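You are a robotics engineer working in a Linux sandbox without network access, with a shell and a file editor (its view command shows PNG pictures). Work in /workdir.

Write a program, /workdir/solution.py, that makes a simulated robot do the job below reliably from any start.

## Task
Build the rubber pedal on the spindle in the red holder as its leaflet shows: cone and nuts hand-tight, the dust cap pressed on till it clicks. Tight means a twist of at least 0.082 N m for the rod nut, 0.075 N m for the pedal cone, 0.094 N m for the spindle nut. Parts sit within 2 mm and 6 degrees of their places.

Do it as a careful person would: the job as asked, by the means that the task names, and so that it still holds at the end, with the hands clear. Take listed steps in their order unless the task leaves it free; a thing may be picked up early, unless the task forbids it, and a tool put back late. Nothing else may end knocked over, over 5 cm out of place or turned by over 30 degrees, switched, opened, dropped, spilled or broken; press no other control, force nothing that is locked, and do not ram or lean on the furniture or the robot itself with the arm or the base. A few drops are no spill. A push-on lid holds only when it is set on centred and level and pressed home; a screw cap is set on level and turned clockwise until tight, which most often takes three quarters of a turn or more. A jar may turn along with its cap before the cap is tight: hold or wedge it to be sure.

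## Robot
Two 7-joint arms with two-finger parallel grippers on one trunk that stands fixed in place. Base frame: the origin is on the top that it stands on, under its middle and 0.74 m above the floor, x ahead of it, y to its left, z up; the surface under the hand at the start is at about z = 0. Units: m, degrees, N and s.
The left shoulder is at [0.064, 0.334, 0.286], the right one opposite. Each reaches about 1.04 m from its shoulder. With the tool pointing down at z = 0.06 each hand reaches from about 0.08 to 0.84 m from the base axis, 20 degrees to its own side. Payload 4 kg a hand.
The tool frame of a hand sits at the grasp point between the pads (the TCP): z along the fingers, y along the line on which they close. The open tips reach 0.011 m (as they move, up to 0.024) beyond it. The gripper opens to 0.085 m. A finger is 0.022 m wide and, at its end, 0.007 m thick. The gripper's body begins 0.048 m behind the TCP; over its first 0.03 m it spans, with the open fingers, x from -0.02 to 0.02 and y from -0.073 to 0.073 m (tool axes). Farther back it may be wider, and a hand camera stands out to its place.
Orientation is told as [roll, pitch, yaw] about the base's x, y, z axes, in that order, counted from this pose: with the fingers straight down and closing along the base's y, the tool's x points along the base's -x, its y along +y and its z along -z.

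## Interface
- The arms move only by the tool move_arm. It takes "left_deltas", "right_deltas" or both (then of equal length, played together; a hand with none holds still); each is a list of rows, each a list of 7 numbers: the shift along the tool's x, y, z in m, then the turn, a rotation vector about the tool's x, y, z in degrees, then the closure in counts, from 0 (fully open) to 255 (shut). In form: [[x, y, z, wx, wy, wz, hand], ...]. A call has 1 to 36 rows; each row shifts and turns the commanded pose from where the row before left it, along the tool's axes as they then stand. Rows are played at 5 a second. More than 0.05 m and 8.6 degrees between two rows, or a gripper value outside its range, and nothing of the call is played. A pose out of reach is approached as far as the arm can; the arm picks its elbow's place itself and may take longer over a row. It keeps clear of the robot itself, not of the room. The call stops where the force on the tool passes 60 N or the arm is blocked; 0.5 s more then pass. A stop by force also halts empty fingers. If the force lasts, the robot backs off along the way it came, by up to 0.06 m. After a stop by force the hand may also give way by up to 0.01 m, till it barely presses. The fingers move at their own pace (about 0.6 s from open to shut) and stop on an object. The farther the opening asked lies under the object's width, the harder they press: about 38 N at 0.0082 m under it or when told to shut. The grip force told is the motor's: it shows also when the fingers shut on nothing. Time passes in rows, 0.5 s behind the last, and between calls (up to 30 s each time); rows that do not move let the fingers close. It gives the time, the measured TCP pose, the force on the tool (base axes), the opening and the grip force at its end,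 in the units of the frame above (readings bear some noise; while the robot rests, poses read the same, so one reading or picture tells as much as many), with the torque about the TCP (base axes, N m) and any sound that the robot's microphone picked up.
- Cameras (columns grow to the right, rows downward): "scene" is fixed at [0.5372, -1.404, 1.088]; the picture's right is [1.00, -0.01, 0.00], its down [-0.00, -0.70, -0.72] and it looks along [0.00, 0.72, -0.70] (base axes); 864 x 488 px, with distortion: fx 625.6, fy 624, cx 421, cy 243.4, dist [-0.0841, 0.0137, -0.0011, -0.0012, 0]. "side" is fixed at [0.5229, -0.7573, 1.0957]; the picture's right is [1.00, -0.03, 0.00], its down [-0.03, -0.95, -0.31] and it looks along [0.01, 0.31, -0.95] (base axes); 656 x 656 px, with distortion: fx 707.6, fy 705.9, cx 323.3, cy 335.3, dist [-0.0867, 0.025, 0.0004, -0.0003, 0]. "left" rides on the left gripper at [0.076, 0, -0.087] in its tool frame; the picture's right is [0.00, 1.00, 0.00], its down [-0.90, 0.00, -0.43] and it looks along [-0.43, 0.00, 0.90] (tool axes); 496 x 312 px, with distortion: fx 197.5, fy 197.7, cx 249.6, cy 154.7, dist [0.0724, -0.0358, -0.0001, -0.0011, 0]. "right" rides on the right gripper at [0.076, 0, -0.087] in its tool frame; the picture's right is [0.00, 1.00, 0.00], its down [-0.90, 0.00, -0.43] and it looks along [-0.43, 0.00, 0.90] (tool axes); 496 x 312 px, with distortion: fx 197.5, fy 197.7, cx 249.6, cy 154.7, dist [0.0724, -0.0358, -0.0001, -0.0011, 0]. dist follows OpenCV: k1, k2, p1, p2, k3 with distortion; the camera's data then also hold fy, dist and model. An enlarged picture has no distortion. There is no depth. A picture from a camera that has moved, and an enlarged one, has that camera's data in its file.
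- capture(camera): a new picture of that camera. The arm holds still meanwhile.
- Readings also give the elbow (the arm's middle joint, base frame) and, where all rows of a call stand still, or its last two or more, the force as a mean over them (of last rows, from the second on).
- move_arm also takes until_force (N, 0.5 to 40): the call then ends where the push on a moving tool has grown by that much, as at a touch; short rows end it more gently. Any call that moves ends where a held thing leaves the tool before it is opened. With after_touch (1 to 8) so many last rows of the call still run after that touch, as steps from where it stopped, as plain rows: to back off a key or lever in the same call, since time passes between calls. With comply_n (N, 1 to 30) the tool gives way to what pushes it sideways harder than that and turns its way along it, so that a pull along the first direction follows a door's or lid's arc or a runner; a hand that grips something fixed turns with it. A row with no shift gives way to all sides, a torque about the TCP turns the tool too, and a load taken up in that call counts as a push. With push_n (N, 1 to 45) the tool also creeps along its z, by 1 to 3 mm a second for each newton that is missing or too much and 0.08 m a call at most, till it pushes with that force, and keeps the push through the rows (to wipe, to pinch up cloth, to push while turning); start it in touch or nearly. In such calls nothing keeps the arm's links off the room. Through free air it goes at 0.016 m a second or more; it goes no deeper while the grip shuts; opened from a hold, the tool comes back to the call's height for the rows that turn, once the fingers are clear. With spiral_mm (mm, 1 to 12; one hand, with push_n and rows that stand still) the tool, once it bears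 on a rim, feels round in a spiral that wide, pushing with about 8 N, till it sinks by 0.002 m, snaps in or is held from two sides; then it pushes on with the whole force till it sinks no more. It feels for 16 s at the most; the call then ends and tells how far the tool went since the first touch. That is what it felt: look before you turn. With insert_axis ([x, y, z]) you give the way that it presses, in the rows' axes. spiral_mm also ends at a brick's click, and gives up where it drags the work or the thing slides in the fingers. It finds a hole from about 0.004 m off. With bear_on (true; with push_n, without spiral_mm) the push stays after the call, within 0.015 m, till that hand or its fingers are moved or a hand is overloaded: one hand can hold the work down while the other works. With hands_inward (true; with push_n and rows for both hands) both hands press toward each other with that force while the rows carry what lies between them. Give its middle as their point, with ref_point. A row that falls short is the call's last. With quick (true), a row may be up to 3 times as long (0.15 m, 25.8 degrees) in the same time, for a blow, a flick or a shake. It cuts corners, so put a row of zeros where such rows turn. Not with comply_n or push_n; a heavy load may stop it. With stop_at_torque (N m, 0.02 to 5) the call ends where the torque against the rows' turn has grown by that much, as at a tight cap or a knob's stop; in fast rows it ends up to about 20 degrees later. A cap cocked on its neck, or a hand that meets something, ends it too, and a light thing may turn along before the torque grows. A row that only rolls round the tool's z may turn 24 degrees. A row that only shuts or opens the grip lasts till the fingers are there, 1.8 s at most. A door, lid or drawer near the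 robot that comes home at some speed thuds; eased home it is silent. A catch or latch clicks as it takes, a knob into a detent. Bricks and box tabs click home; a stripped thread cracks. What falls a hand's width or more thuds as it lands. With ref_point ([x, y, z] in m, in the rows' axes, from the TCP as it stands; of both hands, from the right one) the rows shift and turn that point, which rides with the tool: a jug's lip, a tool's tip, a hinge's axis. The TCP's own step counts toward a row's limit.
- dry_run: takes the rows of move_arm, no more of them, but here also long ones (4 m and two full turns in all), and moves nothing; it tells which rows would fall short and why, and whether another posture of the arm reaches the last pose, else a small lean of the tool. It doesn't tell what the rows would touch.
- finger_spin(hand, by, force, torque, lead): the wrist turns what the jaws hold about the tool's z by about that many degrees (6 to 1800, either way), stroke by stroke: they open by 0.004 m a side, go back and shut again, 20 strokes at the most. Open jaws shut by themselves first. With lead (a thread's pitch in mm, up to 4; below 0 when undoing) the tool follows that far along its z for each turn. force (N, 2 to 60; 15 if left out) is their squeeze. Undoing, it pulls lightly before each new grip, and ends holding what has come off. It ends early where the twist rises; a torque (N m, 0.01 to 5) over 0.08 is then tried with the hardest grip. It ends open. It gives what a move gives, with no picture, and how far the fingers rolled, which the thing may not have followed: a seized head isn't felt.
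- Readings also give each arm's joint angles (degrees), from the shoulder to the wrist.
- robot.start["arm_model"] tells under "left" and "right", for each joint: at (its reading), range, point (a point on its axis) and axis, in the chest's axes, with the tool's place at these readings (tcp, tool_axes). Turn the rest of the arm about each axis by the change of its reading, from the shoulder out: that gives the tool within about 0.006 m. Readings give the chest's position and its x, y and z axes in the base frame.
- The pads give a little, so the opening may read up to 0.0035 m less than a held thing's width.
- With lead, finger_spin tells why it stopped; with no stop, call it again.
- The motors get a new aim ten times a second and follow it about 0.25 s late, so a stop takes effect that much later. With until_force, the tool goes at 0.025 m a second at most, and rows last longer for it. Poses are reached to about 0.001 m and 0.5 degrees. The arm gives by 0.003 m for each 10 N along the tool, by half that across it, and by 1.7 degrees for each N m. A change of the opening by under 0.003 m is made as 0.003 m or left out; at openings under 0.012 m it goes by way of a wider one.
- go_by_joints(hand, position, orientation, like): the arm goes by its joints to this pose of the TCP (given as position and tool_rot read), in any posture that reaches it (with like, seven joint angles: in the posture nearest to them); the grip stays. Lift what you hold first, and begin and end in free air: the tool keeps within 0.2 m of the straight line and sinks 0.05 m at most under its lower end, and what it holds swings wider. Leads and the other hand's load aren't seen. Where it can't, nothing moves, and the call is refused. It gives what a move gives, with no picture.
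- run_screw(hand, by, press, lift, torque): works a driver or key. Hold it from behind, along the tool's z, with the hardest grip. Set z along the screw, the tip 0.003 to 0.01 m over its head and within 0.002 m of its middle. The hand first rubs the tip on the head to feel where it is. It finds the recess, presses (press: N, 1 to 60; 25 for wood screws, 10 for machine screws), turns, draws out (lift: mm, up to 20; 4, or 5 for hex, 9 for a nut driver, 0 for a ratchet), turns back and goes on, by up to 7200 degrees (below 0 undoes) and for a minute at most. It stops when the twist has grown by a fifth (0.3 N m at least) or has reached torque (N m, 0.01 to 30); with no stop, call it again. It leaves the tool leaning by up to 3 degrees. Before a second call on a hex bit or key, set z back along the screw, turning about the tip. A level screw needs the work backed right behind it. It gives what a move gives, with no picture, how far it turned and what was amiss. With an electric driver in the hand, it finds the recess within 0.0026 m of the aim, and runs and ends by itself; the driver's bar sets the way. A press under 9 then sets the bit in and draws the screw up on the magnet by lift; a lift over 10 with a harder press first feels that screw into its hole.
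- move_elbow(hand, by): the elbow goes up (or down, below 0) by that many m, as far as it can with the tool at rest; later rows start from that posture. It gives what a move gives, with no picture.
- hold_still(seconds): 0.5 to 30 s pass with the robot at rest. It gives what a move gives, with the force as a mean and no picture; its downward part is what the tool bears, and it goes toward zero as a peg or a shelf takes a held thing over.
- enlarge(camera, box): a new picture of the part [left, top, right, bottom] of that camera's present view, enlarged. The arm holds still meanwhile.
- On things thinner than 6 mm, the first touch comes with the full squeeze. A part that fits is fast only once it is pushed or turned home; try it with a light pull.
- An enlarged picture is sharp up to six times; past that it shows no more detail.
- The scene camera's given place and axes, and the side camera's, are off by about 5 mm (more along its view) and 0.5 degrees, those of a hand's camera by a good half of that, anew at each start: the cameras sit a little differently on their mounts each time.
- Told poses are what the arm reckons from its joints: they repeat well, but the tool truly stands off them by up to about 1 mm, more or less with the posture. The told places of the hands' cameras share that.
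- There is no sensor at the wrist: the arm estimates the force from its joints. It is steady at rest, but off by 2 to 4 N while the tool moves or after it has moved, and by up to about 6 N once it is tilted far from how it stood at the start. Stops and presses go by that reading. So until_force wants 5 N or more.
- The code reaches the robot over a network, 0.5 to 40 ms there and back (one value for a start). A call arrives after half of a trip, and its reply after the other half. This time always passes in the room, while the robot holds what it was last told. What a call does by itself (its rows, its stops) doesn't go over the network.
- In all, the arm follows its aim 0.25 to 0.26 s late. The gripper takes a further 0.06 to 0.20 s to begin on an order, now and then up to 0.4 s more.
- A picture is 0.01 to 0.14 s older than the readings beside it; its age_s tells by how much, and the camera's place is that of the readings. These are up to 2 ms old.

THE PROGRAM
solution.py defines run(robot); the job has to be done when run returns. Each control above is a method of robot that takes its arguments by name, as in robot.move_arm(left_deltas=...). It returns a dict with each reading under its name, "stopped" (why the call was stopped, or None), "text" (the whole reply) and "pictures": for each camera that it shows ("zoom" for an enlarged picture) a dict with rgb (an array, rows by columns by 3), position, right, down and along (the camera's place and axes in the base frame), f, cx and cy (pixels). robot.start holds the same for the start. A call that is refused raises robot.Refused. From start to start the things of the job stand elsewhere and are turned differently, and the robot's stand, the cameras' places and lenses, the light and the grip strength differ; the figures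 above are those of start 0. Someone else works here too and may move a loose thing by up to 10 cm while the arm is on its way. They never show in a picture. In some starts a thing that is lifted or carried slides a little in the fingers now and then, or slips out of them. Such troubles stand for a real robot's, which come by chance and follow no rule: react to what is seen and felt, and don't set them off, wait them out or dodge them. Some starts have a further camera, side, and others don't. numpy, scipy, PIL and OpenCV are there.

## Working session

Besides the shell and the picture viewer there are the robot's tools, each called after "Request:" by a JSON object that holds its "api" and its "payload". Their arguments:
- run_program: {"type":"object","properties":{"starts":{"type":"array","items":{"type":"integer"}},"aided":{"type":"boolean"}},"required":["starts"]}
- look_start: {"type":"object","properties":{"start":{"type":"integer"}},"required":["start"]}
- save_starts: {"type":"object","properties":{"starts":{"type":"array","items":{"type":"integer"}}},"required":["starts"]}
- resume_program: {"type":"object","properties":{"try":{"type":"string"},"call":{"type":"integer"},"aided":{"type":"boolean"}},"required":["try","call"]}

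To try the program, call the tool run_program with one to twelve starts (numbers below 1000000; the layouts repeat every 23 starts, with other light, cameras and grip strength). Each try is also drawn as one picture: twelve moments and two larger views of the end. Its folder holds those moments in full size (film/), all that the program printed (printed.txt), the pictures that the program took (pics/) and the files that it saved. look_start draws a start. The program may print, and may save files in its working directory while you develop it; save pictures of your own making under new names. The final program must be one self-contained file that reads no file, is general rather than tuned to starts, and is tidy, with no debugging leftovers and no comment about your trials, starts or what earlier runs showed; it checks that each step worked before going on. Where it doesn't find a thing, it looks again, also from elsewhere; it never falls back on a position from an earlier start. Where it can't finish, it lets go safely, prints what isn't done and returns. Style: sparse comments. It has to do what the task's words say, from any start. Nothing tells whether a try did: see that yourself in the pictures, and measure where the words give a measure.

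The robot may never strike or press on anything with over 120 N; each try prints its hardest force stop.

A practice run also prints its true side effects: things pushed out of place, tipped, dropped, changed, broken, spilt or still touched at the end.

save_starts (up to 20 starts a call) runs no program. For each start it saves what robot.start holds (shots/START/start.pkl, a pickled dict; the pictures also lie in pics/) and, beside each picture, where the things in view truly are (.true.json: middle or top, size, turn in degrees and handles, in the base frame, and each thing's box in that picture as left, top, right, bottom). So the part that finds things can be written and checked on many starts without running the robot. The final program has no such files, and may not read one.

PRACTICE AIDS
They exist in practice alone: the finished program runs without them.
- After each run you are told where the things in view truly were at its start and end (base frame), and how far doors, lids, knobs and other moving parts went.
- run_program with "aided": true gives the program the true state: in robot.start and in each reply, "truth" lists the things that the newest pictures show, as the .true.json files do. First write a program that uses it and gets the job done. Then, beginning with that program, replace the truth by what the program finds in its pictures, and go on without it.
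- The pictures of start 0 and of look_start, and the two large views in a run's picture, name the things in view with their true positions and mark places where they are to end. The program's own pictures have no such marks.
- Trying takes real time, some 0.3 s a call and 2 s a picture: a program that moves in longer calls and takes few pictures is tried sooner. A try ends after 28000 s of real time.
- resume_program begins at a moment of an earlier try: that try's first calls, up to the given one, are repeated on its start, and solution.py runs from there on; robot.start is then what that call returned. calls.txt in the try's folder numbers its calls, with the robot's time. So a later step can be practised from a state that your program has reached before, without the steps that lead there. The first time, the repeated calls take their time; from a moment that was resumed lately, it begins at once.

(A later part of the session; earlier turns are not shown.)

```bash
cd /workdir && cat src/e_bench.py src/f_finding.py
```

```text
def search(view, outline, starts, shifts, blur):
    """The best of the poses under any of the shifts, and how well it lies on the picture's edges."""
    found = []
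    for start in starts:
        model = placed(outline(start.inverse()(view.camera.p)), start)
        scores = view.agreement(model + np.pad(shifts, ((0, 0), (0, 3)))[:, None], blur)
        found.append((start.moved(shifts[scores.argmax()]), float(scores.max())))
    return max(found, key=lambda f: f[1])


def spot(view, outline, start, half, spread, turns=(0,)):
    """Finds a thing that stands within half of where it is expected; returns its pose and the share of it on edges."""
    pixel = np.linalg.norm(view.camera.p - start.p) / view.f
    step = max(2 * pixel, half / 16)
    starts = [Pose(start.p, start.R @ about_z(angle)) for angle in turns]
    pose, _ = search(view, outline, starts, lattice(steps(half, step), steps(half, step), [0]), 0.7 * step / pixel)
    return fit_pose([view], outline, pose, spread, reaches=(4, 3, 2.5, 2))


class Bench:
    """Knows what stands where, and takes the hand round it."""

    def __init__(self, robot):
        self.robot, self.hand = robot, Hand(robot, 'right')
        self.camera = Camera(self.hand)
        self.parts = [Part(kind) for kind, count in KIT.items() for _ in range(count)]
        self.scenery = {}
        self.holder = self.held = self.grip = None

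    def obstacles(self, without=()):
        rows = [row for group in [*self.scenery.values(), *(part.support() for part in self.parts)] for row in group]
        return rows + [row for part in self.parts if part is not self.held and part not in without for row in part.solids()]

    def hidden(self, points, eye, without=()):
        """Which of the points lie behind something as seen from the eye."""
        sight = (eye - points) / np.linalg.norm(eye - points, axis=1, keepdims=True)
        rays = points[:, None] + sight[:, None] * np.arange(2, min(260, np.linalg.norm(eye - points[0])), 2.5)[:, None]
        rows = np.array(self.obstacles(without))
        rows = rows[distances(rays.mean(0), rows).min(1) < np.linalg.norm(np.ptp(points, axis=0)) + 3]
        return (distances(rays.reshape(-1, 3), rows) < 0).any(0).reshape(len(points), -1).any(1)

    def visible(self, outline, pose, without):
        """The outline of a thing near pose, less what other things hide of it."""
        def trimmed(eye):
            model = outline(eye)
            shown = ~self.hidden(pose(model[:, :3]), pose(eye), without)
            return model[shown] if shown.sum() > 11 else model
        return trimmed

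    def space(self):
        load = self.grip(self.held.kind.hull) if self.held else np.zeros((0, 3))
        return Space(self.hand, self.obstacles(), self.hand.gap, load)

    def travel(self, goal):
        way = self.space().way(self.hand.pose, goal)
        if not way:
            raise Trouble('there is no free way for the hand')
        self.hand.move(*way, step=22 if self.held else 40)
        self.hand.raise_elbow()

    def rise(self, level=160.):
        """Draws the hand straight up until it is clear of the pedal."""
        tool = self.space().raised(self.hand.pose, level)
        self.hand.shift((tool.p[2] - self.hand.pose.p[2]) * UP, 8)

    def set_gap(self, gap):
        """Opens or shuts the empty hand, higher up if the fingers would meet something on their way."""
        hand, rows = self.hand, self.obstacles()
        if min(Space(hand, rows, between).clearance(hand.pose) for between in np.linspace(hand.gap, gap, 5)) < 8:
            self.rise(175.)
        hand.grip(gap)

    def untwist(self):
        """Working close in can flip the shoulder over, which leaves its joints near their limits."""
        if abs(self.hand.joints[0]) > 100:
            self.travel(Pose(self.hand.shoulder + [315, 0, 110], attitude([0, 0, 0])))
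            self.hand.unflip()

    def overlook(self, point, distance, heading=None, aside=(0, 0, 0), without=()):
        """Brings the camera as nearly over the point as the reach and the room allow; tells whether it could."""
        space, ahead = self.space(), bearing(point - self.hand.shoulder)
        heading = ahead if heading is None else ahead + wrap(heading - ahead)
        options = sorted(itertools.product((0, 40, 80, 130, 200), (0, 45, -45), (0, 40, 80, 130), (0, 15, 30, 45), steps(150, 30)),
                         key=lambda o: o[0] + abs(o[1]) / 9 + o[2] + o[3] + abs(ahead + o[4] - heading) / 3)
        for back, way, higher, tilt, side in options:
            eye = point + aside + (distance + higher) * UP - back * toward(ahead + way)
            tool = self.camera.tool_for(eye, [ahead + side, tilt, 0])
            if self.hand.reaches(tool, 6) and self.sees(tool, point) and min(space.clearance(tool), space.lowest(tool) - 50) > 19:
                if not self.hidden(point[None] + 5 * UP, eye, without)[0]:
                    self.travel(tool)
                    return True
        return False

    def sees(self, tool, points, border=0.12):
        u, v = (self.camera.pixel(tool, points) / self.camera.lens['rgb'].shape[1::-1]).T
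        return np.all((np.abs(u - 0.5) < 0.47 - border) & (border < v) & (v < 0.64 - border))

    def park_left_hand(self):
        left = Hand(self.robot, 'left')
        out = toward(bearing(left.pose.p - left.shoulder))
        left.play(left.rows(left.shoulder * [1, 1, 0] + 200 * out + 500 * UP, left.angles, 40))

    def find_holder(self):
        """Looks over the bench for a red thing with the holder's four bolts."""
        for ahead, out in ((-10, 500), (20, 450), (-40, 450), (0, 620)):
            eye = self.hand.shoulder * [1, 1, 0] + out * toward(ahead) + 480 * UP
            self.hand.move(self.camera.tool_for(eye, [ahead, 15 + (out > 600) * 25, 0]))
            self.hand.raise_elbow()
            below = Pose(eye * [1, 1, 0] + 90 * toward(ahead))
            image, mask, places = self.camera.look(self.hand.pose([0, 0, 300]), 1000).top_down(below, (400, 400), 2.)
            r, g, b = image.transpose(2, 0, 1)
            red = cv2.morphologyEx(np.uint8(mask & (r > 1.5 * g) & (g < 1.35 * b) & (r > 40)), cv2.MORPH_CLOSE, np.ones((5, 5)))
            count, labels = cv2.connectedComponents(red)
            middles = [places[labels == k].mean(0) for k in range(1, count) if 900 < (labels == k).sum() < 3500]
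            found = [self.camera.look(m, 90).matches(BOLT_HEADS, Pose(m), (25, 25), 0.8, steps(90, 2))[0] for m in middles]
            pose, score = max(found, key=lambda f: f[1], default=(None, 0))
            if score > 0.6:
                outward = pose.R[:, 1] @ (pose.p - self.hand.shoulder) > 0
                self.holder = Pose(pose.p, pose.R @ about_z(0 if outward else 180))
                self.scenery['holder'] = solids(self.holder, *HOLDER_SHAPES)
                return
        raise Trouble('the red holder was not found')

    def calibrate(self):
        """Finds how the camera sits on the hand, and where the holder is, from views all round the holder."""
        sightings, mounts, ahead = [], [], bearing(self.holder.p - self.hand.shoulder)
        for side, tilt, out, z in ((-110, 0, 30, 265), (-100, 30, 0, 300), (-50, 0, 60, 265), (-10, 30, -40, 300),
                                   (0, 0, 0, 290), (50, 0, 50, 265), (70, 25, 0, 320), (100, 0, 30, 290)):
            tool = self.camera.tool_for(self.holder.p + out * toward(ahead + side) + z * UP, [ahead + side, tilt, 0])
            if not self.hand.reaches(tool) or self.space().clearance(tool) < 12:
                continue
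            self.travel(tool)
            view = self.camera.look(self.holder(BOLTS), 14)
            mounts.append(self.hand.pose.inverse() @ view.told)
            pose, _ = view.matches(BOLT_HEADS, self.holder, (14, 14), 0.5, steps(3, 1.5))[0]
            pose, share = fit_pose([view], lambda eye: BOLT_HEADS, pose, [2, 2, 4, 2, 2, 2], BOLTS.mean(0))
            if share < 0.6:
                continue
            sightings += [(view, bolt, view.project(pose(bolt))) for bolt in BOLTS]
            foot = Pose(pose.p, self.holder.R)
            view = self.camera.look(foot(SPINDLE_TOP * UP), 11)
            pose, share = spot(view, SPINDLE, foot, 4, [1, 1, 1, 0, 0, 0])
            if share > 0.5:
                sightings.append((view, SPINDLE_TOP * UP, view.project(pose(SPINDLE_TOP * UP))))
        if len(sightings) < 16:
            raise Trouble('the holder was not seen well enough')

        def unknowns(x):
            return Pose(x[:3], turn(x[3:6])), Pose(self.holder.p + x[6:9], about_z(self.holder.yaw + x[9]))

        def misses(x):
            correction, holder = unknowns(x)
            out = []
            for view, point, pixel in sightings:
                view.camera = view.told @ correction
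                out.append((view.project(holder(point)) - pixel) / view.f * np.linalg.norm(holder(point) - view.camera.p))
            return np.r_[np.ravel(out) / 0.25, x / [3, 3, 3, 0.4, 0.4, 0.4, 10, 10, 0.3, 3]]

        self.camera.told = Pose(np.mean([m.p for m in mounts], 0), Rotation.from_matrix([m.R for m in mounts]).mean().as_matrix())
        self.camera.correction, self.holder = unknowns(least_squares(misses, np.zeros(10), loss='soft_l1').x)
        self.scenery['holder'] = solids(self.holder, *HOLDER_SHAPES)


# The leaflet is an A3 board that leans back by 30 degrees; its frame is in the middle of its lower edge.

SLOPE = Pose([0, 0, 3], turn([-30, 0, 0]))


def leaflet_rim(margin):
    x, z = 210 + margin, -margin
    return SLOPE(np.vstack([line((-x, 0, z), (x, 0, z), 30, 0.02), *(line((s * x, 0, 0), (s * x, 0, 150), 10, 0.05) for s in (-1, 1))])[:, :3])


def leaflet_solids(pose):
    back = [(0, 150 - y, 211, y, 0, 0, 258 - 3.46 * y) for y in (15, 30, 45, 60, 72)]
    return solids(pose @ SLOPE, (0, 2, 211, 4, 0, -2, 298)) + solids(pose, *back)


STATIONS = [(200, -40, 15, 20), (40, -80, 15, 10), (80, -160, 90, 10), (80, 0, 90, 20), (-280, -120, 60, 10),
            (-320, 70, 45, 20), (-340, 30, 0, 10)]
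SHIFTS = ((0, 0, 0), (-50, -40, -50), (40, -30, -30))
LOW = 35


def looks(kind):
    """All the ways in which a part of that name may look."""
    return [kind.upright, *(other for other in UPSET if other.upright is kind.upright)]


class Finder(Bench):
    """Finds the leaflet and the loose parts."""

    def __init__(self, robot):
        super().__init__(robot)
        self.green, self.first_views, self.failures = None, [], []

    def greenness(self, view, points):
        return np.exp(-0.5 * (((view.tones(points) - self.green)[..., 1:] / 0.09) ** 2).sum(-1))

    def likeness(self, view, kind, pose):
        off = np.maximum(np.median(view.tones(pose(kind.face)), 0) - self.green, [-9, -9, -0.7]) - kind.tone
        return np.exp(-0.5 * ((off / [0.5, 0.13, 0.2]) ** 2).sum())

    def find_leaflet(self, views):
        ring = self.holder(np.vstack([circle(radius, 0)[:, :3] for radius in (80, 100, 120)]))
        self.green = np.median(np.vstack([view.tones(ring)[view.inside(view.project(ring))] for view in views]), 0)
        best = vec(0, 180, 0)
        for half, step in (((150, 100, 30), (15, 10, 3)), ((16, 12, 4), (2, 2, 1))):
            options = best + lattice(*map(steps, half, step))
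            poses = [self.holder @ Pose([u, v, 0], about_z(yaw)) for u, v, yaw in options]
            inner, outer = (np.array([pose(rim) for pose in poses]) for rim in (leaflet_rim(-step[1]), leaflet_rim(step[1])))
            scores = sum(((self.greenness(view, outer) - self.greenness(view, inner))
                          * view.inside(view.project(inner)) * view.inside(view.project(outer))).mean(1) for view in views)
            best = options[scores.argmax()]
        log('leaflet', best, scores.max())
        if scores.max() < 0.5:
            raise Trouble('the leaflet was not found')
        leaflet = poses[scores.argmax()]
        self.scenery['leaflet'] = leaflet_solids(leaflet) + solids(leaflet, (0, 400, 900, 200, 0, 0, 1200))

    def merit(self, views, kind, pose):
        """Refines the pose in each view that shows it; returns the best, and how sure the best two are of the part."""
        found = []
        for view in views:
            if view.inside(view.project(pose(kind.face)), 8).all() and not self.hidden(pose(kind.face[:1]), view.camera.p, self.parts).any():
                seen, share = fit_pose([view], kind.outline, pose, [1, 1, 0.1, 0, 0, 3 * bool(kind.period)], reaches=(3, 2))
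                model = placed(kind.outline(seen.inverse()(view.camera.p)), seen)
                found.append((seen, view.agreement(model, 0.5) * self.likeness(view, kind, seen)))
        found = sorted(found, key=lambda f: -f[1])[:2] or [(pose, 0.)]
        return found[0][0], 0.7 * found[0][1] + 0.3 * found[-1][1] * (0.8 if len(found) == 1 else 1)

    def candidates(self, views, kind, rest):
        """The places in the panoramas that look like the part, the likeliest first."""
        found = []
        for view in views:
            near, far = view.on_level(view.size * [[0.5, 1], [0.5, 0]], kind.plan[0, 2])
            frame = Pose((near + far) / 2 * [1, 1, 0] + (self.holder.p[2] + rest) * UP, about_z(bearing(far - near)))
            peaks = kind.matches(view, frame, (np.linalg.norm(far - near) / 2, 380), 0.6, 60)
            peaks = [(pose, score * self.likeness(view, kind, pose)) for pose, score in peaks]
            peaks = [peak for peak in peaks if peak[1] > 0.1 and not self.hidden(peak[0](kind.face[:1]), view.camera.p, self.parts).any()]
            found += [self.merit(views, kind, pose) for pose, _ in sorted(peaks, key=lambda peak: -peak[1])[:5]]
        return sorted(found, key=lambda f: -f[1])

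    def survey(self, shift=(0, 0, 0)):
        """Panoramas of the whole bench, from stations in the holder's frame: x, y, heading and tilt."""
        views = []
        self.set_gap(85)
        for x, y, heading, tilt in STATIONS:
            tool = self.camera.tool_for(self.holder(vec(x, y, 420) + shift), [self.holder.yaw + heading, tilt, 0])
            if self.hand.reaches(tool, 12 * any(shift)) and self.space().clearance(tool) > 20:
                self.travel(tool)
                views.append(self.camera.panorama())
        return views

    def missing(self):
        return [part for part in self.parts if part.lost]

    def gather(self, views, least):
        """Lays the lost parts where the views show them, the surest first. A stray one may have fallen over."""
        wanted = {(part.kind.upright, part.kind.upright.rest) for part in self.missing()}
        wanted |= {(kind, 0) for part in self.missing() if part.stray for kind in looks(part.kind)}
        found = [(kind, pose, merit - self.doubt(pose)) for kind, rest in wanted for pose, merit in self.candidates(views, kind, rest)]
        for kind, pose, merit in sorted(found, key=lambda f: -f[2]):
            parts = [part for part in self.missing() if part.kind.upright is kind.upright]
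            if parts and merit > least and self.vacant(kind, pose, self.parts, self.scenery['holder']):
                log('found', kind.name, type(kind).__name__, kind.height, pose.p, pose.yaw, merit)
                parts[0].lay(kind, pose)

    def doubt(self, pose):
        failures = sum(np.linalg.norm((pose.p - place)[:2]) < 7 for place in self.failures)
        return 0.2 * failures + max(0, np.linalg.norm(pose.p - self.holder.p) - 330) / 1000

    def vacant(self, kind, pose, parts, scenery=()):
        footprints = np.array([*scenery, *(row for part in parts for row in part.solids())])
        footprints[:, 14] = 200
        return distances(pose(kind.face), footprints).min() > 0

    def give_up_on(self, part):
        """The part is not where, or not how, it seemed to lie."""
        self.failures.append(part.pose.p)
        part.lose()

    def take_stock(self):
        for shift in SHIFTS:
            views = self.survey(shift)
            if not self.first_views:
                self.first_views = views
                self.find_leaflet(views)
            self.gather(views, 0.3)
            if not self.missing():
                break
        else:
            raise Trouble('not found: ' + ', '.join(part.kind.name for part in self.missing()))
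        rings = [part for part in self.parts if SUPPORTS.get(part.kind) is PEG]
        board = max((a.pose.p - b.pose.p for a in rings for b in rings), key=np.linalg.norm)
        for part in rings:
            part.lay(part.kind, Pose(part.pose.p, about_z(bearing(board))))

    def changes(self, before, now):
        """Where a panorama shows something that the one before did not, and where no known part accounts for that."""
        places = now.on_level(np.dstack(np.meshgrid(*map(np.arange, now.size))), self.holder.p[2])
        old, new, near = before.tones(places), tone(now.image), np.ones((5, 5))
        off = np.maximum(np.maximum(cv2.erode(old, near) - new, new - cv2.dilate(old, near)), 0)
        changed = np.minimum(((off / [0.6, 0.1, 0.1]) ** 2).sum(2), 1) * (1 - self.greenness(now, places))
        known = np.zeros(changed.shape, np.uint8)
        for part in self.parts:
            for kind, pose in ((part.kind, part.pose), (part.kind.upright, part.home)):
                if pose and not part.lost and now.inside(now.project(pose(kind.hull))).any():
                    cv2.fillConvexPoly(known, cv2.convexHull(np.int32(now.project(pose(kind.hull)))), 1)
        free = np.float32(1 - cv2.dilate(known, np.ones((7, 7))))
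        return np.float32(changed * free), free

    def arrivals(self, views, radius):
        """The places to which something of that size has come since the first survey, the plainest first."""
        grid = self.holder(np.stack(np.meshgrid(steps(480, 3), np.arange(-330, 200, 3), (3, 11, 19), indexing='ij'), -1))
        votes, voters = np.zeros((2, *grid.shape[:3]))
        for before, now in itertools.product(self.first_views, views):
            if np.linalg.norm(before.camera.p - now.camera.p) < 10:
                uv = now.project(grid)
                changed, free = (sample(cv2.GaussianBlur(mask, (0, 0), max(5, radius / 2)), uv) for mask in self.changes(before, now))
                votes, voters = votes + changed * now.inside(uv, 8), voters + free * now.inside(uv, 8)
        scores = votes / (voters + 0.7)
        log('arrivals', [(round(scores[i].max(), 2), self.holder.inverse()(grid[i][scores[i].argmax()]).round()) for i in summits(scores.max(2), 11, 0.1)[:8]])
        return [grid[i][scores[i].argmax()] for i in summits(scores.max(2), 11, 0.15)[:6]]

    def leaning_poses(self, views, kind, point, others):
        """The poses, level or leaning, in which the views show a part with its top near the point. Each with its merit."""
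        top, half, starts = kind.plan[0, 2] * UP, 8 + kind.radius / 2, []
        for lean, side in [(0, 0), *itertools.product(range(14, 75 if kind.radius < 15 else 45, 14), range(0, 360, 30))]:
            R = turn(lean * toward(side))
            starts += kind.matches(views[0], Pose(point - R @ top, R), (half, half), 0.4)
        for pose, _ in [starts[0], *sorted(starts[1:], key=lambda start: -start[1])[:10]]:
            outline, ray = self.visible(kind.outline, pose, others), views[0].camera.p - pose(top)
            shifts = steps(16, 0.5)[:, None] * np.r_[ray / np.linalg.norm(ray), 0, 0, 0]
            models = [placed(outline(pose.inverse()(view.camera.p)), pose) for view in views]
            scores = sum(view.agreement(model + shifts[:, None], 3.) for view, model in zip(views, models))
            pose, _ = fit_pose(views, outline, pose.moved(shifts[scores.argmax(), :3]), [1, 1, 2, 6, 6, 4], top, (9, 6, 4, 2.5, 2))
            fit = np.mean([view.agreement(placed(outline(pose.inverse()(view.camera.p)), pose)) for view in views])
            if pose(kind.hull)[:, 2].min() > self.holder.p[2] - 3 and self.vacant(kind, pose, [p for p in self.parts if p not in others], [self.scenery['holder'][1]]):
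                yield fit * max(self.likeness(view, kind, pose) for view in views) ** 0.3, kind, pose

    def examine(self, part, point):
        """Looks from three sides for a stray part at the point, where it may lean or lie on something.

        Returns the view from above if it is there.
        """
        kinds = [kind for kind in looks(part.kind) if kind.plan[0, 2] < LOW]
        views = []
        for aside in ((0, 0, 0), (-70, -60, -20), (70, -60, -20)):
            if self.overlook(point, 185, aside=self.holder.R @ aside, without=[part]):
                views.append(self.camera.look(point, 1.4 * max(kind.radius for kind in kinds) + 12))
        found = [f for kind in kinds for f in self.leaning_poses(views, kind, point, [part])] if len(views) > 1 else []
        merit, kind, pose = max(found, key=lambda f: f[0], default=(0, None, None))
        if kind: log('examine', kind.name, type(kind).__name__, self.holder.inverse()(pose.p), pose.lean, merit, {type(k).__name__: round(max([f[0] for f in found if f[1] is k], default=0), 2) for k in kinds}, len(views), show=(views[0], kind.outline, pose))
        if merit < 0.4:
            return None
        part.lay(kind, pose if pose.lean > 5 else Pose(pose.p, about_z(pose.yaw)), part.way if kind is part.kind else None)
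        return views[0]

    def find_again(self, part):
        """Looks for a part that is not where it was: first round that place, then all over the bench."""
        place, near = part.pose.p * [1, 1, 0], []
        out = toward(bearing(place - self.hand.shoulder))
        self.set_gap(85)
        for ahead in (-60, 0, 60):
            if self.overlook(place + ahead * out + 70 * UP, 300, aside=-70 * out, without=self.parts):
                near.append(self.camera.panorama())
        self.gather(near, 0.5)
        for shift in SHIFTS:
            if not part.lost:
                return
            views = self.survey(shift)
            self.gather(near + views, 0.5)
            if part.lost and not any(self.examine(part, point) for point in self.arrivals(views, part.kind.upright.radius)):
                self.gather(near + views, 0.3)
        if part.lost:
            raise Trouble(f'the {part.kind.name} was not found again')
```

```bash
cd /workdir && cat src/h_building.py src/i_run.py exp/dev.py exp/rdrop.py exp/full.py dv.sh
```

```text
THREAD_STARTS = {ROD_NUT: 116., CONE: 117.5, SPINDLE_NUT: 135.8}
TIGHT = {ROD_NUT: 0.082, CONE: 0.075, SPINDLE_NUT: 0.094}


class Builder(Handler):
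    """Takes the leaflet's steps, and checks each one."""

    def __init__(self, robot):
        super().__init__(robot)
        self.done = 0

    def fitted(self, kind):
        return [part.pose for part in self.parts if part.kind is kind and part.fitted]

    def on_spindle(self, z):
        return Place(self.holder.moved(z * UP), SPINDLE_TOP, SPINDLE, self.holder)

    def on_rod(self, side, z):
        plate, out = self.fitted(INNER_PLATE)[0], self.holder.R @ about_z(side)
        rod = max((plate([x, 0, 0]) for x in (-ROD, ROD)), key=lambda foot: foot @ out[:, 0])
        return Place(Pose([*rod[:2], self.holder.p[2] + z], out), 38 + ROD_TOP, ROD_END, Pose(rod, out))

    def in_slot(self, side):
        block = max(self.fitted(BLOCK), key=lambda pose: pose.p @ toward(self.holder.yaw + side))
        return Place(block @ Pose([8.2, 0, 15]), 107, block_top_outline, block)

    def over_rods(self):
        plate = self.fitted(INNER_PLATE)[0]
        return Place(plate.moved(69 * UP), SPINDLE_TOP, rods_outline, plate)

    def steps(self):
        """Each step: the kind of part, what gives its place, what sets it on there, and what takes it home."""
        sides = (0, 180)
        return [(SEAL, lambda: self.on_spindle(30), self.slide_on, self.tamp),
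                (RACE, lambda: self.on_spindle(34), self.slide_on, self.tamp),
                (INNER_PLATE, lambda: self.on_spindle(38), self.slide_on, self.tamp),
                (BARREL, lambda: self.on_spindle(41), self.slide_on, self.tamp),
                *((BLOCK, lambda side=side: self.on_rod(side, 41), self.slide_on, self.tamp) for side in sides),
                *((REFLECTOR, lambda side=side: self.in_slot(side), self.slot_in, self.tamp) for side in sides),
                (OUTER_PLATE, self.over_rods, self.lay_on, self.tamp),
                *((ROD_NUT, lambda side=side: self.on_rod(side, 110), self.start_thread, self.screw_down) for side in sides),
                (CUP, lambda: self.on_spindle(107), self.slide_on, self.tamp),
                (RACE, lambda: self.on_spindle(112.7), self.slide_on, self.tamp),
                (CONE, lambda: self.on_spindle(114.7), self.start_thread, self.screw_down),
                (WASHER, lambda: self.on_spindle(128.2), self.slide_on, self.tamp),
                (SPINDLE_NUT, lambda: self.on_spindle(130.2), self.start_thread, self.screw_down),
                (CAP, lambda: self.on_spindle(112), self.cover, self.snap_on)]

    def release_at(self, z, above):
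        """Lowers the part down its guide and lets it go above the height z; if it catches on the way, it is worked in."""
        hand, part = self.hand, self.held
        if self.height() > z + above + 8:
            self.sink(z + above + 4, 3)
        if not self.sink(z + above - 2 * (above == 0)) and self.height() > z + above + 1.8:
            middle = hand.aim - 2 * UP
            hand.play([row for a in range(0, 721, 45) for row in hand.rows(middle + 1.3 * toward(a), hand.angles, 5)]
                      + hand.rows(middle, hand.angles, 5), until_force=12)
            self.sink(z + above - 2 * (above == 0))
        part.fitted = True
        self.let_go()
        part.pose = part.seat.moved((self.holder.p[2] + z - part.seat.p[2]) * UP)

    def slide_on(self, place):
        above, z = self.bring(place), (place.seat.p - self.holder.p)[2]
        self.enter(place.entry, min(6, place.entry - z - above))
        self.release_at(z, above)

    def slot_in(self, place):
        """The reflector comes down clear of the slot's back, is drawn in against it, and so passes behind the lips."""
        hand, (out, side, _) = self.hand, place.guide.R.T
        for offset in (0, 0, 0.7, -0.7, 1.3, -1.3):
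            above = self.bring(place)
            self.line_up(110.5, 0.6 * out + offset * side, slack=place.guide.R * [0.6, 0.25, 1.2], tries=10)
            log('settled', place.guide.R.T @ ((hand.pose @ self.grip).p - self.held.seat.p))
            if self.sink(105.3, force=6):
                hand.shift(-1.6 * out, 1)
                if self.sink(100, force=6) and self.check_grip(pushed=True) > 0.35:
                    log('foot', place.guide.inverse()((hand.pose @ self.grip).p), (hand.pose @ self.grip).lean)
                    if place.guide.inverse()((hand.pose @ self.grip).p)[0] < 11.5:
                        hand.shift(out - 3 * UP, 1)
                        return self.release_at(56, above)
            hand.shift((114 - self.height()) * UP, 3)
            self.check_grip(pushed=True)
        raise Trouble('the reflector does not go in')

    def lay_on(self, place):
        above = self.bring(place)
        self.enter(place.entry, 11)
        self.enter(38 + ROD_TOP, 6)
        self.release_at(107, above)

    def start_thread(self, place):
        start = THREAD_STARTS[self.held.kind]
        self.bring(place)
        self.enter(place.entry, min(6, place.entry - start + 1))
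        self.release_at(start, 0)

    def cover(self, place):
        self.bring(place)
        self.hand.heard = ''
        self.enter(place.entry, 16)
        self.enter(118, 5)
        self.release_at(113, 0)

    def press(self, part, gap, force):
        """Pushes on the part's face with the fingertips, this far apart, until it is at its seat or bears the force."""
        hand, face = self.hand, (part.kind.face[0, 2] + tip_reach(gap)) * UP
        self.set_gap(gap)
        space, ahead = Space(hand, self.obstacles([part]), gap), bearing(part.pose.p - hand.shoulder)
        tool = max((Pose(part.pose.p + face, attitude([ahead + side, 0, 0])) for side in sorted(steps(90, 15), key=abs)),
                   key=lambda tool: space.clearance(tool, 4))
        if space.clearance(tool.moved(10 * UP)) < 0.5:
            raise Trouble(f'the {part.kind.name} cannot be pressed home')
        self.travel(tool.moved(10 * UP))
        hand.shift(-(13 + (part.pose.p - part.seat.p)[2] + 0.3 * force) * UP, 1, until_force=force)
        log('press', hand.force, hand.pose.p - tool.p, hand.heard)
        self.rise()

    def tamp(self, part):
        if part.pose.p[2] > part.seat.p[2] + 1:
            self.press(part, 0 if part.kind is REFLECTOR else 11, 12)

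    def snap_on(self, part):
        for force in (22, 38, None):
            if 'snap' in self.hand.heard or 'click' in self.hand.heard:
                return
            if force:
                self.press(part, 0, force)
        raise Trouble('the dust cap did not click')

    def straddle(self, part):
        """Sets the upright hand round two flats of the part, with room to roll clockwise. Returns their width."""
        hand, kind, ahead = self.hand, part.kind, bearing(part.pose.p - self.hand.shoulder)
        heading, width, _ = min(kind.holds, key=lambda hold: 9 * hold[2] + abs(wrap(part.pose.yaw + hold[0] - ahead - 45)))
        tool = part.pose @ grip_for(kind, heading, width).inverse()
        self.set_gap(width + 8)
        self.travel(tool.moved(17 * UP))
        hand.settle(tool.moved(14 * UP))
        self.descend(tool)
        return width

    def run_down(self, part):
        """Spins the part down its thread, of 1 mm a turn, until it is snug."""
        hand, turns = self.hand, (part.pose.p - part.seat.p)[2]
        self.straddle(part)
        start, angles, rolled = hand.aim, hand.angles, 0.
        while rolled < 360 * (turns + 4):
            reply = hand.read(self.robot.finger_spin(hand=hand.side, by=720, lead=1., torque=0.05))
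            hand.sync()
            log('spin', reply['fingers rolled'], reply['strokes'], reply['stopped'], hand.pose.p - start, hand.angles - angles, hand.gap)
            rolled += max(reply['fingers rolled'], 90)
            if reply['stopped']:
                break
            hand.play(hand.rows(start - min(rolled / 360, turns) * UP, angles, 3) + hand.rest(1))
        self.rise()

    def tighten(self, part, twist):
        """Rolls the hardest grip slowly clockwise; tells whether the part took that twist."""
        hand, width = self.hand, self.straddle(part)
        hand.grip(0)
        gap, angles = hand.gap, hand.angles
        rows = [row for i in range(1, 37) for row in hand.rows(hand.aim, angles - [2.5 * i, 0, 0], 1)]
        stopped = abs(gap - width) < 1.5 and hand.play(rows, stop_at_torque=twist)
        log('tighten', twist, stopped, hand.angles - angles, 'gap', gap, hand.gap, hand.squeeze, hand.force)
        took = 'torque' in str(stopped) and abs(hand.gap - width) < 2
        hand.grip(width + 8)
        self.rise()
        return took

    def screw_down(self, part):
        self.run_down(part)
        for spare in (1.7, 1.7, 1.45, 1.25):
            self.inspect(part)
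            if self.tighten(part, spare * TIGHT[part.kind]):
                return
        raise Trouble(f'the {part.kind.name} does not come tight')

    def locate(self, part):
        """Measures a part on the pedal, from above and aslant. One that is not there is lost."""
        kind, seat = part.kind, part.seat
        outline = self.visible(rods_outline if kind is INNER_PLATE else kind.outline, seat, [part])
        turning, found = 3 * bool(kind.period), []
        self.set_gap(85)
        for aslant in ((0, -95, 0), (-60, -60, 0), (60, -60, 0)):
            views = []
            for aside in (vec(0, 0, 0), vec(*aslant)):
                if not self.overlook(seat.p * [1, 1, 0] + 150 * UP, 130, self.holder.yaw + 45 + aslant[0], self.holder.R @ aside, self.parts):
                    raise Trouble('the pedal cannot be looked at')
                views.append(self.camera.look(np.vstack([seat(kind.hull), seat([0, 0, kind.height + 12])]), 6))
            pose, _ = spot(views[0], outline, seat, 3, [1, 1, 0, 0, 0, turning], kind.turns)
            pose, _ = search(views[1], outline, [pose], lattice([0], [0], np.arange(-3, 14, 0.4)), 1.5)
            pose, share = fit_pose(views, outline, pose, [1, 1, 2, 0, 0, turning])
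            off = pose.p - seat.p
            log('inspect', kind.name, off, wrap(pose.yaw - seat.yaw), share, show=(views[0], outline, pose))
            log('inspect2', show=(views[1], outline, pose))
            log('likeness', max(self.likeness(view, kind, pose) for view in views))
            if share > 0.42 and np.linalg.norm(off[:2]) < 3.5 and max(self.likeness(view, kind, pose) for view in views) > 0.17:
                if off[2] < 3:
                    part.pose = Pose([*pose.p[:2], seat.p[2]], pose.R)
                    return
                found.append(pose)
        if found:
            part.pose = found[-1]
        else:
            part.lose()

    def inspect(self, part):
        self.locate(part)
        if part.lost or part.pose.p[2] > part.seat.p[2] + 1:
            raise Trouble(f'the {part.kind.name} is not at its seat')

    def take_step(self, kind, place, set_on, take_home):
        part = min((part for part in self.parts if part.kind.upright is kind and not part.fitted),
                   key=lambda part: np.linalg.norm(part.pose.p - self.hand.shoulder))
        for tries_left in range(5, -1, -1):
            try:
                self.untwist()
                if part.fitted:
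                    self.locate(part)
                if not part.fitted:
                    if not self.held:
                        self.fetch(part, place.seat)
                    set_on(place)
                take_home(part)
                return self.inspect(part)
            except (Trouble, self.robot.Refused) as trouble:
                log('TROUBLE', self.done, str(trouble)[:110], loud=True, scene=self)
                if not tries_left:
                    raise
                self.recover()

    def recover(self):
        """Notes where a part has left the fingers, and gets the hand clear."""
        hand, part = self.hand, self.held
        hand.wait()
        hand.sync()
        if part and not self.holding():
            part.pose, part.fitted, self.held = hand.pose @ self.grip, True, None
            if not part.seat or np.linalg.norm((part.pose.p - part.seat.p)[:2]) > 10:
                part.lose()
        if not self.held:
            hand.grip(hand.gap + 6)
        self.rise()

    def prepare(self):
        self.park_left_hand()
        self.find_holder()
        self.calibrate()
        self.take_stock()

    def build(self):
        for kind, place, set_on, take_home in self.steps()[self.done:]:
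            log('=== STEP', self.done, kind.name, step=self)
            self.take_step(kind, place(), set_on, take_home)
            self.done += 1

    def withdraw(self):
        """Empties the hand and takes it clear of the work."""
        self.recover()
        if self.held:
            self.put_back()
        self.set_gap(85)
        inward = -toward(bearing(self.hand.pose.p - self.hand.shoulder))
        self.hand.move(self.space().raised(self.hand.pose.moved(40 * inward), 260.))


def run(robot):
    builder = Builder(robot)
    try:
        builder.prepare()
        builder.build()
        print('The pedal is built.')
    except (Trouble, robot.Refused) as trouble:
        print(f'Stopped: {trouble}. Not done:', ', '.join(step[0].name for step in builder.steps()[builder.done:]))
    with contextlib.suppress(Trouble, robot.Refused):
        builder.withdraw()


import pickle, time, sys, os
np.set_printoptions(suppress=True,precision=2,linewidth=200)
VIEWS=[]; SHOWN=[]; LABEL=['']; CALLS=[0]; ROBOT=[None]
def _recorded(f):
    def g(self,*a,**k):
        v=f(self,*a,**k); v.label=LABEL[0]; v.gap=self.hand.gap; v.q=self.hand.joints
        VIEWS.append(dict(jpg=cv2.imencode('.jpg',v.rgb,[1,97,cv2.IMWRITE_JPEG_SAMPLING_FACTOR,cv2.IMWRITE_JPEG_SAMPLING_FACTOR_444])[1],f=v.f,cx=v.centre[0],cy=v.centre[1],position=v.told.p/1000,right=v.told.R[:,0],down=v.told.R[:,1],along=v.told.R[:,2],label=v.label,gap=v.gap,q=v.q,p=self.hand.pose.p,R=self.hand.pose.R,cp=self.correction.p,cR=self.correction.R))
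        v.n=len(VIEWS)-1; VIEWS[-1]['truth']=getattr(self.hand.robot,'seen',None) if 'seen' in self.hand.robot.__dict__ else None; VIEWS[-1]['call']=CALLS[0]
        return v
    return g
Camera.look=_recorded(Camera.look); Camera.panorama=_recorded(Camera.panorama)
LOG=open('log.txt','w')
def log(*a,show=None,loud=False,scene=None,step=None):
    if step: world(step); save(step,step.done); LABEL[0]=f'{a[1]} {a[2]}'
    t=' '.join(f'{x:.2f}' if isinstance(x,(float,np.floating)) else str(x) for x in a)
    if show:
        v,o,p=show; VIEWS[v.n]['label']+=' '+str(a[0]); VIEWS[v.n]['pose']=(p.p,p.R); t+=f' #{v.n}'
        VIEWS[v.n]['model']=v.project(placed(o(p.inverse()(v.camera.p)),p)[:,:3])
    LOG.write(f'[{CALLS[0]}] {t}\n'); LOG.flush()
    if loud and 'induced' not in t: print(t)
    if scene: world(scene,f'{scene.done}_{CALLS[0]}')
def dump(**k):
    pickle.dump(VIEWS,open('views.pkl','wb')); pickle.dump(k,open('extra.pkl','wb'))
class Counted:
    def __init__(s,r): s.r=r; s.start=r.start; s.Refused=r.Refused; s.truth={}; s.last=None; ROBOT[0]=s
    def __getattr__(s,n):
        f=getattr(s.r,n)
        def g(**k):
            CALLS[0]+=1; o=f(**k); s.last=o if 'time_s' in o else s.last
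            if o.get('heard'): log('HEARD',o['heard'])
            if o.get('stopped') and n!='finger_spin' and 'push on the tool' not in o['stopped']: log('STOPPED',n,o['stopped'])
            if 'truth' in o and n=='enlarge':
                for t in o['truth']: s.truth.setdefault(t['name'],[]).append((CALLS[0],t['centre'],t['yaw'],t['tilt']))
                if VIEWS is not None: s.seen=o['truth']
            return o
        return g
KINDS={k.name:k for k in list(globals().values()) if isinstance(k,Kind)}; KINDS.update({f'fallen{i}':k for i,k in enumerate(FALLEN)})
def pk(p): return None if p is None else (p.p,p.R)
def save(job,name):
    pickle.dump(dict(calls=CALLS[0],corr=pk(job.camera.correction),holder=pk(job.holder),scenery=job.scenery,told=pk(job.camera.told),parts=[(f'fallen{FALLEN.index(p.kind)}' if p.kind in FALLEN else p.kind.name,pk(p.pose),p.fitted,p.support) for p in job.parts],green=job.green,
      held=job.parts.index(job.held) if job.held else None,grip=pk(job.grip),width=getattr(job,'width',0),aim=job.hand.aim,angles=job.hand.angles,count=job.hand.count,
      start={k:v for k,v in job.robot.start.items()}),open(f'state_{name}.pkl','wb'))
    log('SAVED',name,'call',CALLS[0])
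def restore(cls,robot,path):
    s=pickle.load(open('/workdir/runs/'+path,'rb')); now=robot.start; robot.start=s['start']; job=cls(robot); CALLS[0]=s['calls']
    job.hand.read(now if 'right_position' in now else robot.hold_still(seconds=0.5)); job.hand.aim,job.hand.angles,job.hand.count=s['aim'],s['angles'],s['count']
    job.camera.correction=Pose(*s['corr']); job.holder=Pose(*s['holder']); job.scenery=s['scenery']; job.width=s['width']
    job.green=s['green']
    job.parts=[]
    if 'told' in s: job.camera.told=Pose(*s['told'])
    for n,p,f,sup in s['parts']:
        q=Part(KINDS[n]); q.lay(Pose(*p)); q.fitted=f; q.support=sup; q.seat=q.pose if f else None; job.parts.append(q)
    job.done=sum(q.fitted for q in job.parts)
    if s['held'] is not None: job.held=job.parts[s['held']]; job.grip=Pose(*s['grip'])
    return job
TRUE={'dust seal':SEAL,'pedal ball race':RACE,'inner plate':INNER_PLATE,'pedal barrel':BARREL,'tread block':BLOCK,'pedal reflector':REFLECTOR,'outer plate':OUTER_PLATE,'race cup':CUP,'brass washer':WASHER,'rod nut':ROD_NUT,'pedal cone':CONE,'spindle nut':SPINDLE_NUT}
def from_truth(job):
    for t in job.robot.start['truth']:
        k=TRUE.get(t['name'])
        if k: job.parts.append(Part(k,Pose([1000*t['centre'][0],1000*t['centre'][1],k.rest],about_z(t['yaw']))))
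def snap(job,name,cam='scene',half=110,z=80):
    c=job.robot.start['pictures'][cam]; d=np.c_[c['right'],c['down'],c['along']].T@(job.holder.p+[0,0,z]-1000*np.array(c['position']))
    u=d[:2]/d[2]*c['f']+[c['cx'],c['cy']]; h=half/d[2]*c['f']
    o=job.robot.enlarge(camera=cam,box=[float(x) for x in (u[0]-h,u[1]-h,u[0]+h,u[1]+h)])
    cv2.imwrite(f'snap_{name}.png',o['pictures']['zoom']['rgb'][...,::-1])
    for t in o.get('truth',[]):
        q=job.holder.inverse()(1000*np.array(t['centre']))
        if np.linalg.norm(q[:2])<50 and (q[2]>100 or "all" in name): log('  true',t['name'],q.round(1),t['foot_top_z'],'yaw',wrap(t['yaw']-job.holder.yaw),'tilt',t['tilt'])
def brief(o): return ' | '.join(l for l in o['text'].splitlines() if not l.startswith(('left_','chest','right_joint','right_elbow','right_pos','right_tool','right_ft','truth')))
TRUE['pedal dust cap']=CAP
def true_offset(job,pose):
    k=job.held.kind; mid=pose([0,0,k.height/2 if k is not INNER_PLATE else 39.3])
    c=[t for t in job.robot.__dict__.get('seen',[]) if TRUE.get(t['name']) is k]
    if not c: return None
    t=min(c,key=lambda t:np.linalg.norm(1000*np.array(t['centre'])-mid))
    return f"{job.hand.pose.R.T@(1000*np.array(t['centre'])-mid)} tilt {t['tilt']} dyaw {wrap(t['yaw']-pose.yaw,k.period or 1):.1f}"
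WORLD={}
def world(job,name=None):
    if 'truth' not in job.robot.start: return
    c=job.robot.start['pictures']['scene']; d=np.c_[c['right'],c['down'],c['along']].T@(vec(640,-380,0)-1000*np.array(c['position']))
    u=d[:2]/d[2]*c['f']+[c['cx'],c['cy']]; h=430/d[2]*c['f']
    o=job.robot.r.enlarge(camera='scene',box=[float(x) for x in np.clip((u[0]-h,u[1]-h*.7,u[0]+h,u[1]+h*.6),0,list(c['rgb'].shape[1::-1])*2)]); CALLS[0]+=1
    if name: cv2.imwrite(f'snap_{name}.png',o['pictures']['zoom']['rgb'][...,::-1])
    if not WORLD:
        for t in job.robot.start['truth']: WORLD.setdefault(t['name'],[]).append(1000*np.array(t['centre']))
    for t in o.get('truth',[]):
        p=1000*np.array(t['centre']); old=WORLD.setdefault(t['name'],[])
        if min([np.linalg.norm(p-q) for q in old],default=9)>2:
            old.append(p); log('  WORLD',t['name'],p.round(1),'holder',job.holder.inverse()(p).round(1),'yaw',t['yaw'],'tilt',t['tilt'])
RESUME=None; UNTIL=17; DROPS=None; RATE=0.45
def run(robot):
    import traceback,random
    rng=random.Random(int(1e5*robot.start['right_position'][0])+SEED)
    robot=Counted(robot); job=restore(Builder,robot,RESUME) if RESUME else Builder(robot)
    first=rng.choice([0,0,8,11])
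    drops=set(DROPS) if DROPS is not None else {i for i in range(first,17) if rng.random()<(RATE if first==0 else 0.75)}|{13,16}
    log('DROPS',sorted(drops))
    bring=job.bring; hand=job.hand; play=hand.play; move=hand.move; st=dict(skip=None,armed=False)
    def bringing(place):
        if job.done in drops: drops.remove(job.done); st['skip']=int(rng.random()<0.25)
        try: return bring(place)
        finally: st['skip']=None
    def moving(*a,**k):
        if st['skip'] is not None:
            st['armed']=st['skip']==0; st['skip']-=1
        return move(*a,**k)
    def playing(rows,**o):
        if not st['armed']: return play(rows,**o)
        st['armed']=False; i=rng.randrange(1,len(rows)); c=closure(job.width+14)
        rows=(rows+hand.rest(3))[:i+3]; rows=rows[:i]+[r[:6]+[c] for r in rows[i:]]
        play(rows); hand.sync(); log('DROP',job.held.kind.name,job.holder.inverse()((hand.pose@job.grip).p),'travel',-st['skip'])
        hand.wait(); play(hand.rest(1)); raise Trouble('induced drop')
    job.bring=bringing; hand.move=moving; hand.play=playing
    try:
        try:
            if not RESUME: LABEL[0]='pano'; job.prepare(); log('cal',job.camera.correction.p,job.holder.p,job.holder.yaw)
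            every=job.steps; job.steps=lambda:every()[:UNTIL]
            job.build(); print('ALL DONE')
        except (Trouble,robot.Refused) as e: log('GAVE UP',job.done,e,loud=True)
        job.withdraw(); world(job); save(job,'end')
    except Exception as e: log('CRASH',traceback.format_exc()); print('CRASH',repr(e)[:100])
    finally: dump(truth=robot.truth,holder=pk(job.holder))
SEED=1
RESUME=None; UNTIL=17
def run(robot):
    import traceback
    robot=Counted(robot); job=restore(Builder,robot,RESUME) if RESUME else Builder(robot)
    try:
        try:
            if not RESUME: LABEL[0]='pano'; job.prepare(); log('cal',job.camera.correction.p,job.holder.p,job.holder.yaw)
            every=job.steps; job.steps=lambda:every()[:UNTIL]
            job.build(); print('ALL DONE')
        except (Trouble,robot.Refused) as e: log('GAVE UP',job.done,e,loud=True)
        job.withdraw(); world(job); save(job,'end')
    except Exception as e: log('CRASH',traceback.format_exc()); print('CRASH',repr(e)[:100])
    finally: dump(truth=robot.truth,holder=pk(job.holder))
#!/bin/bash
cat src/*.py exp/dev.py exp/$1.py > /workdir/solution.py; python3 -m py_compile solution.py
```

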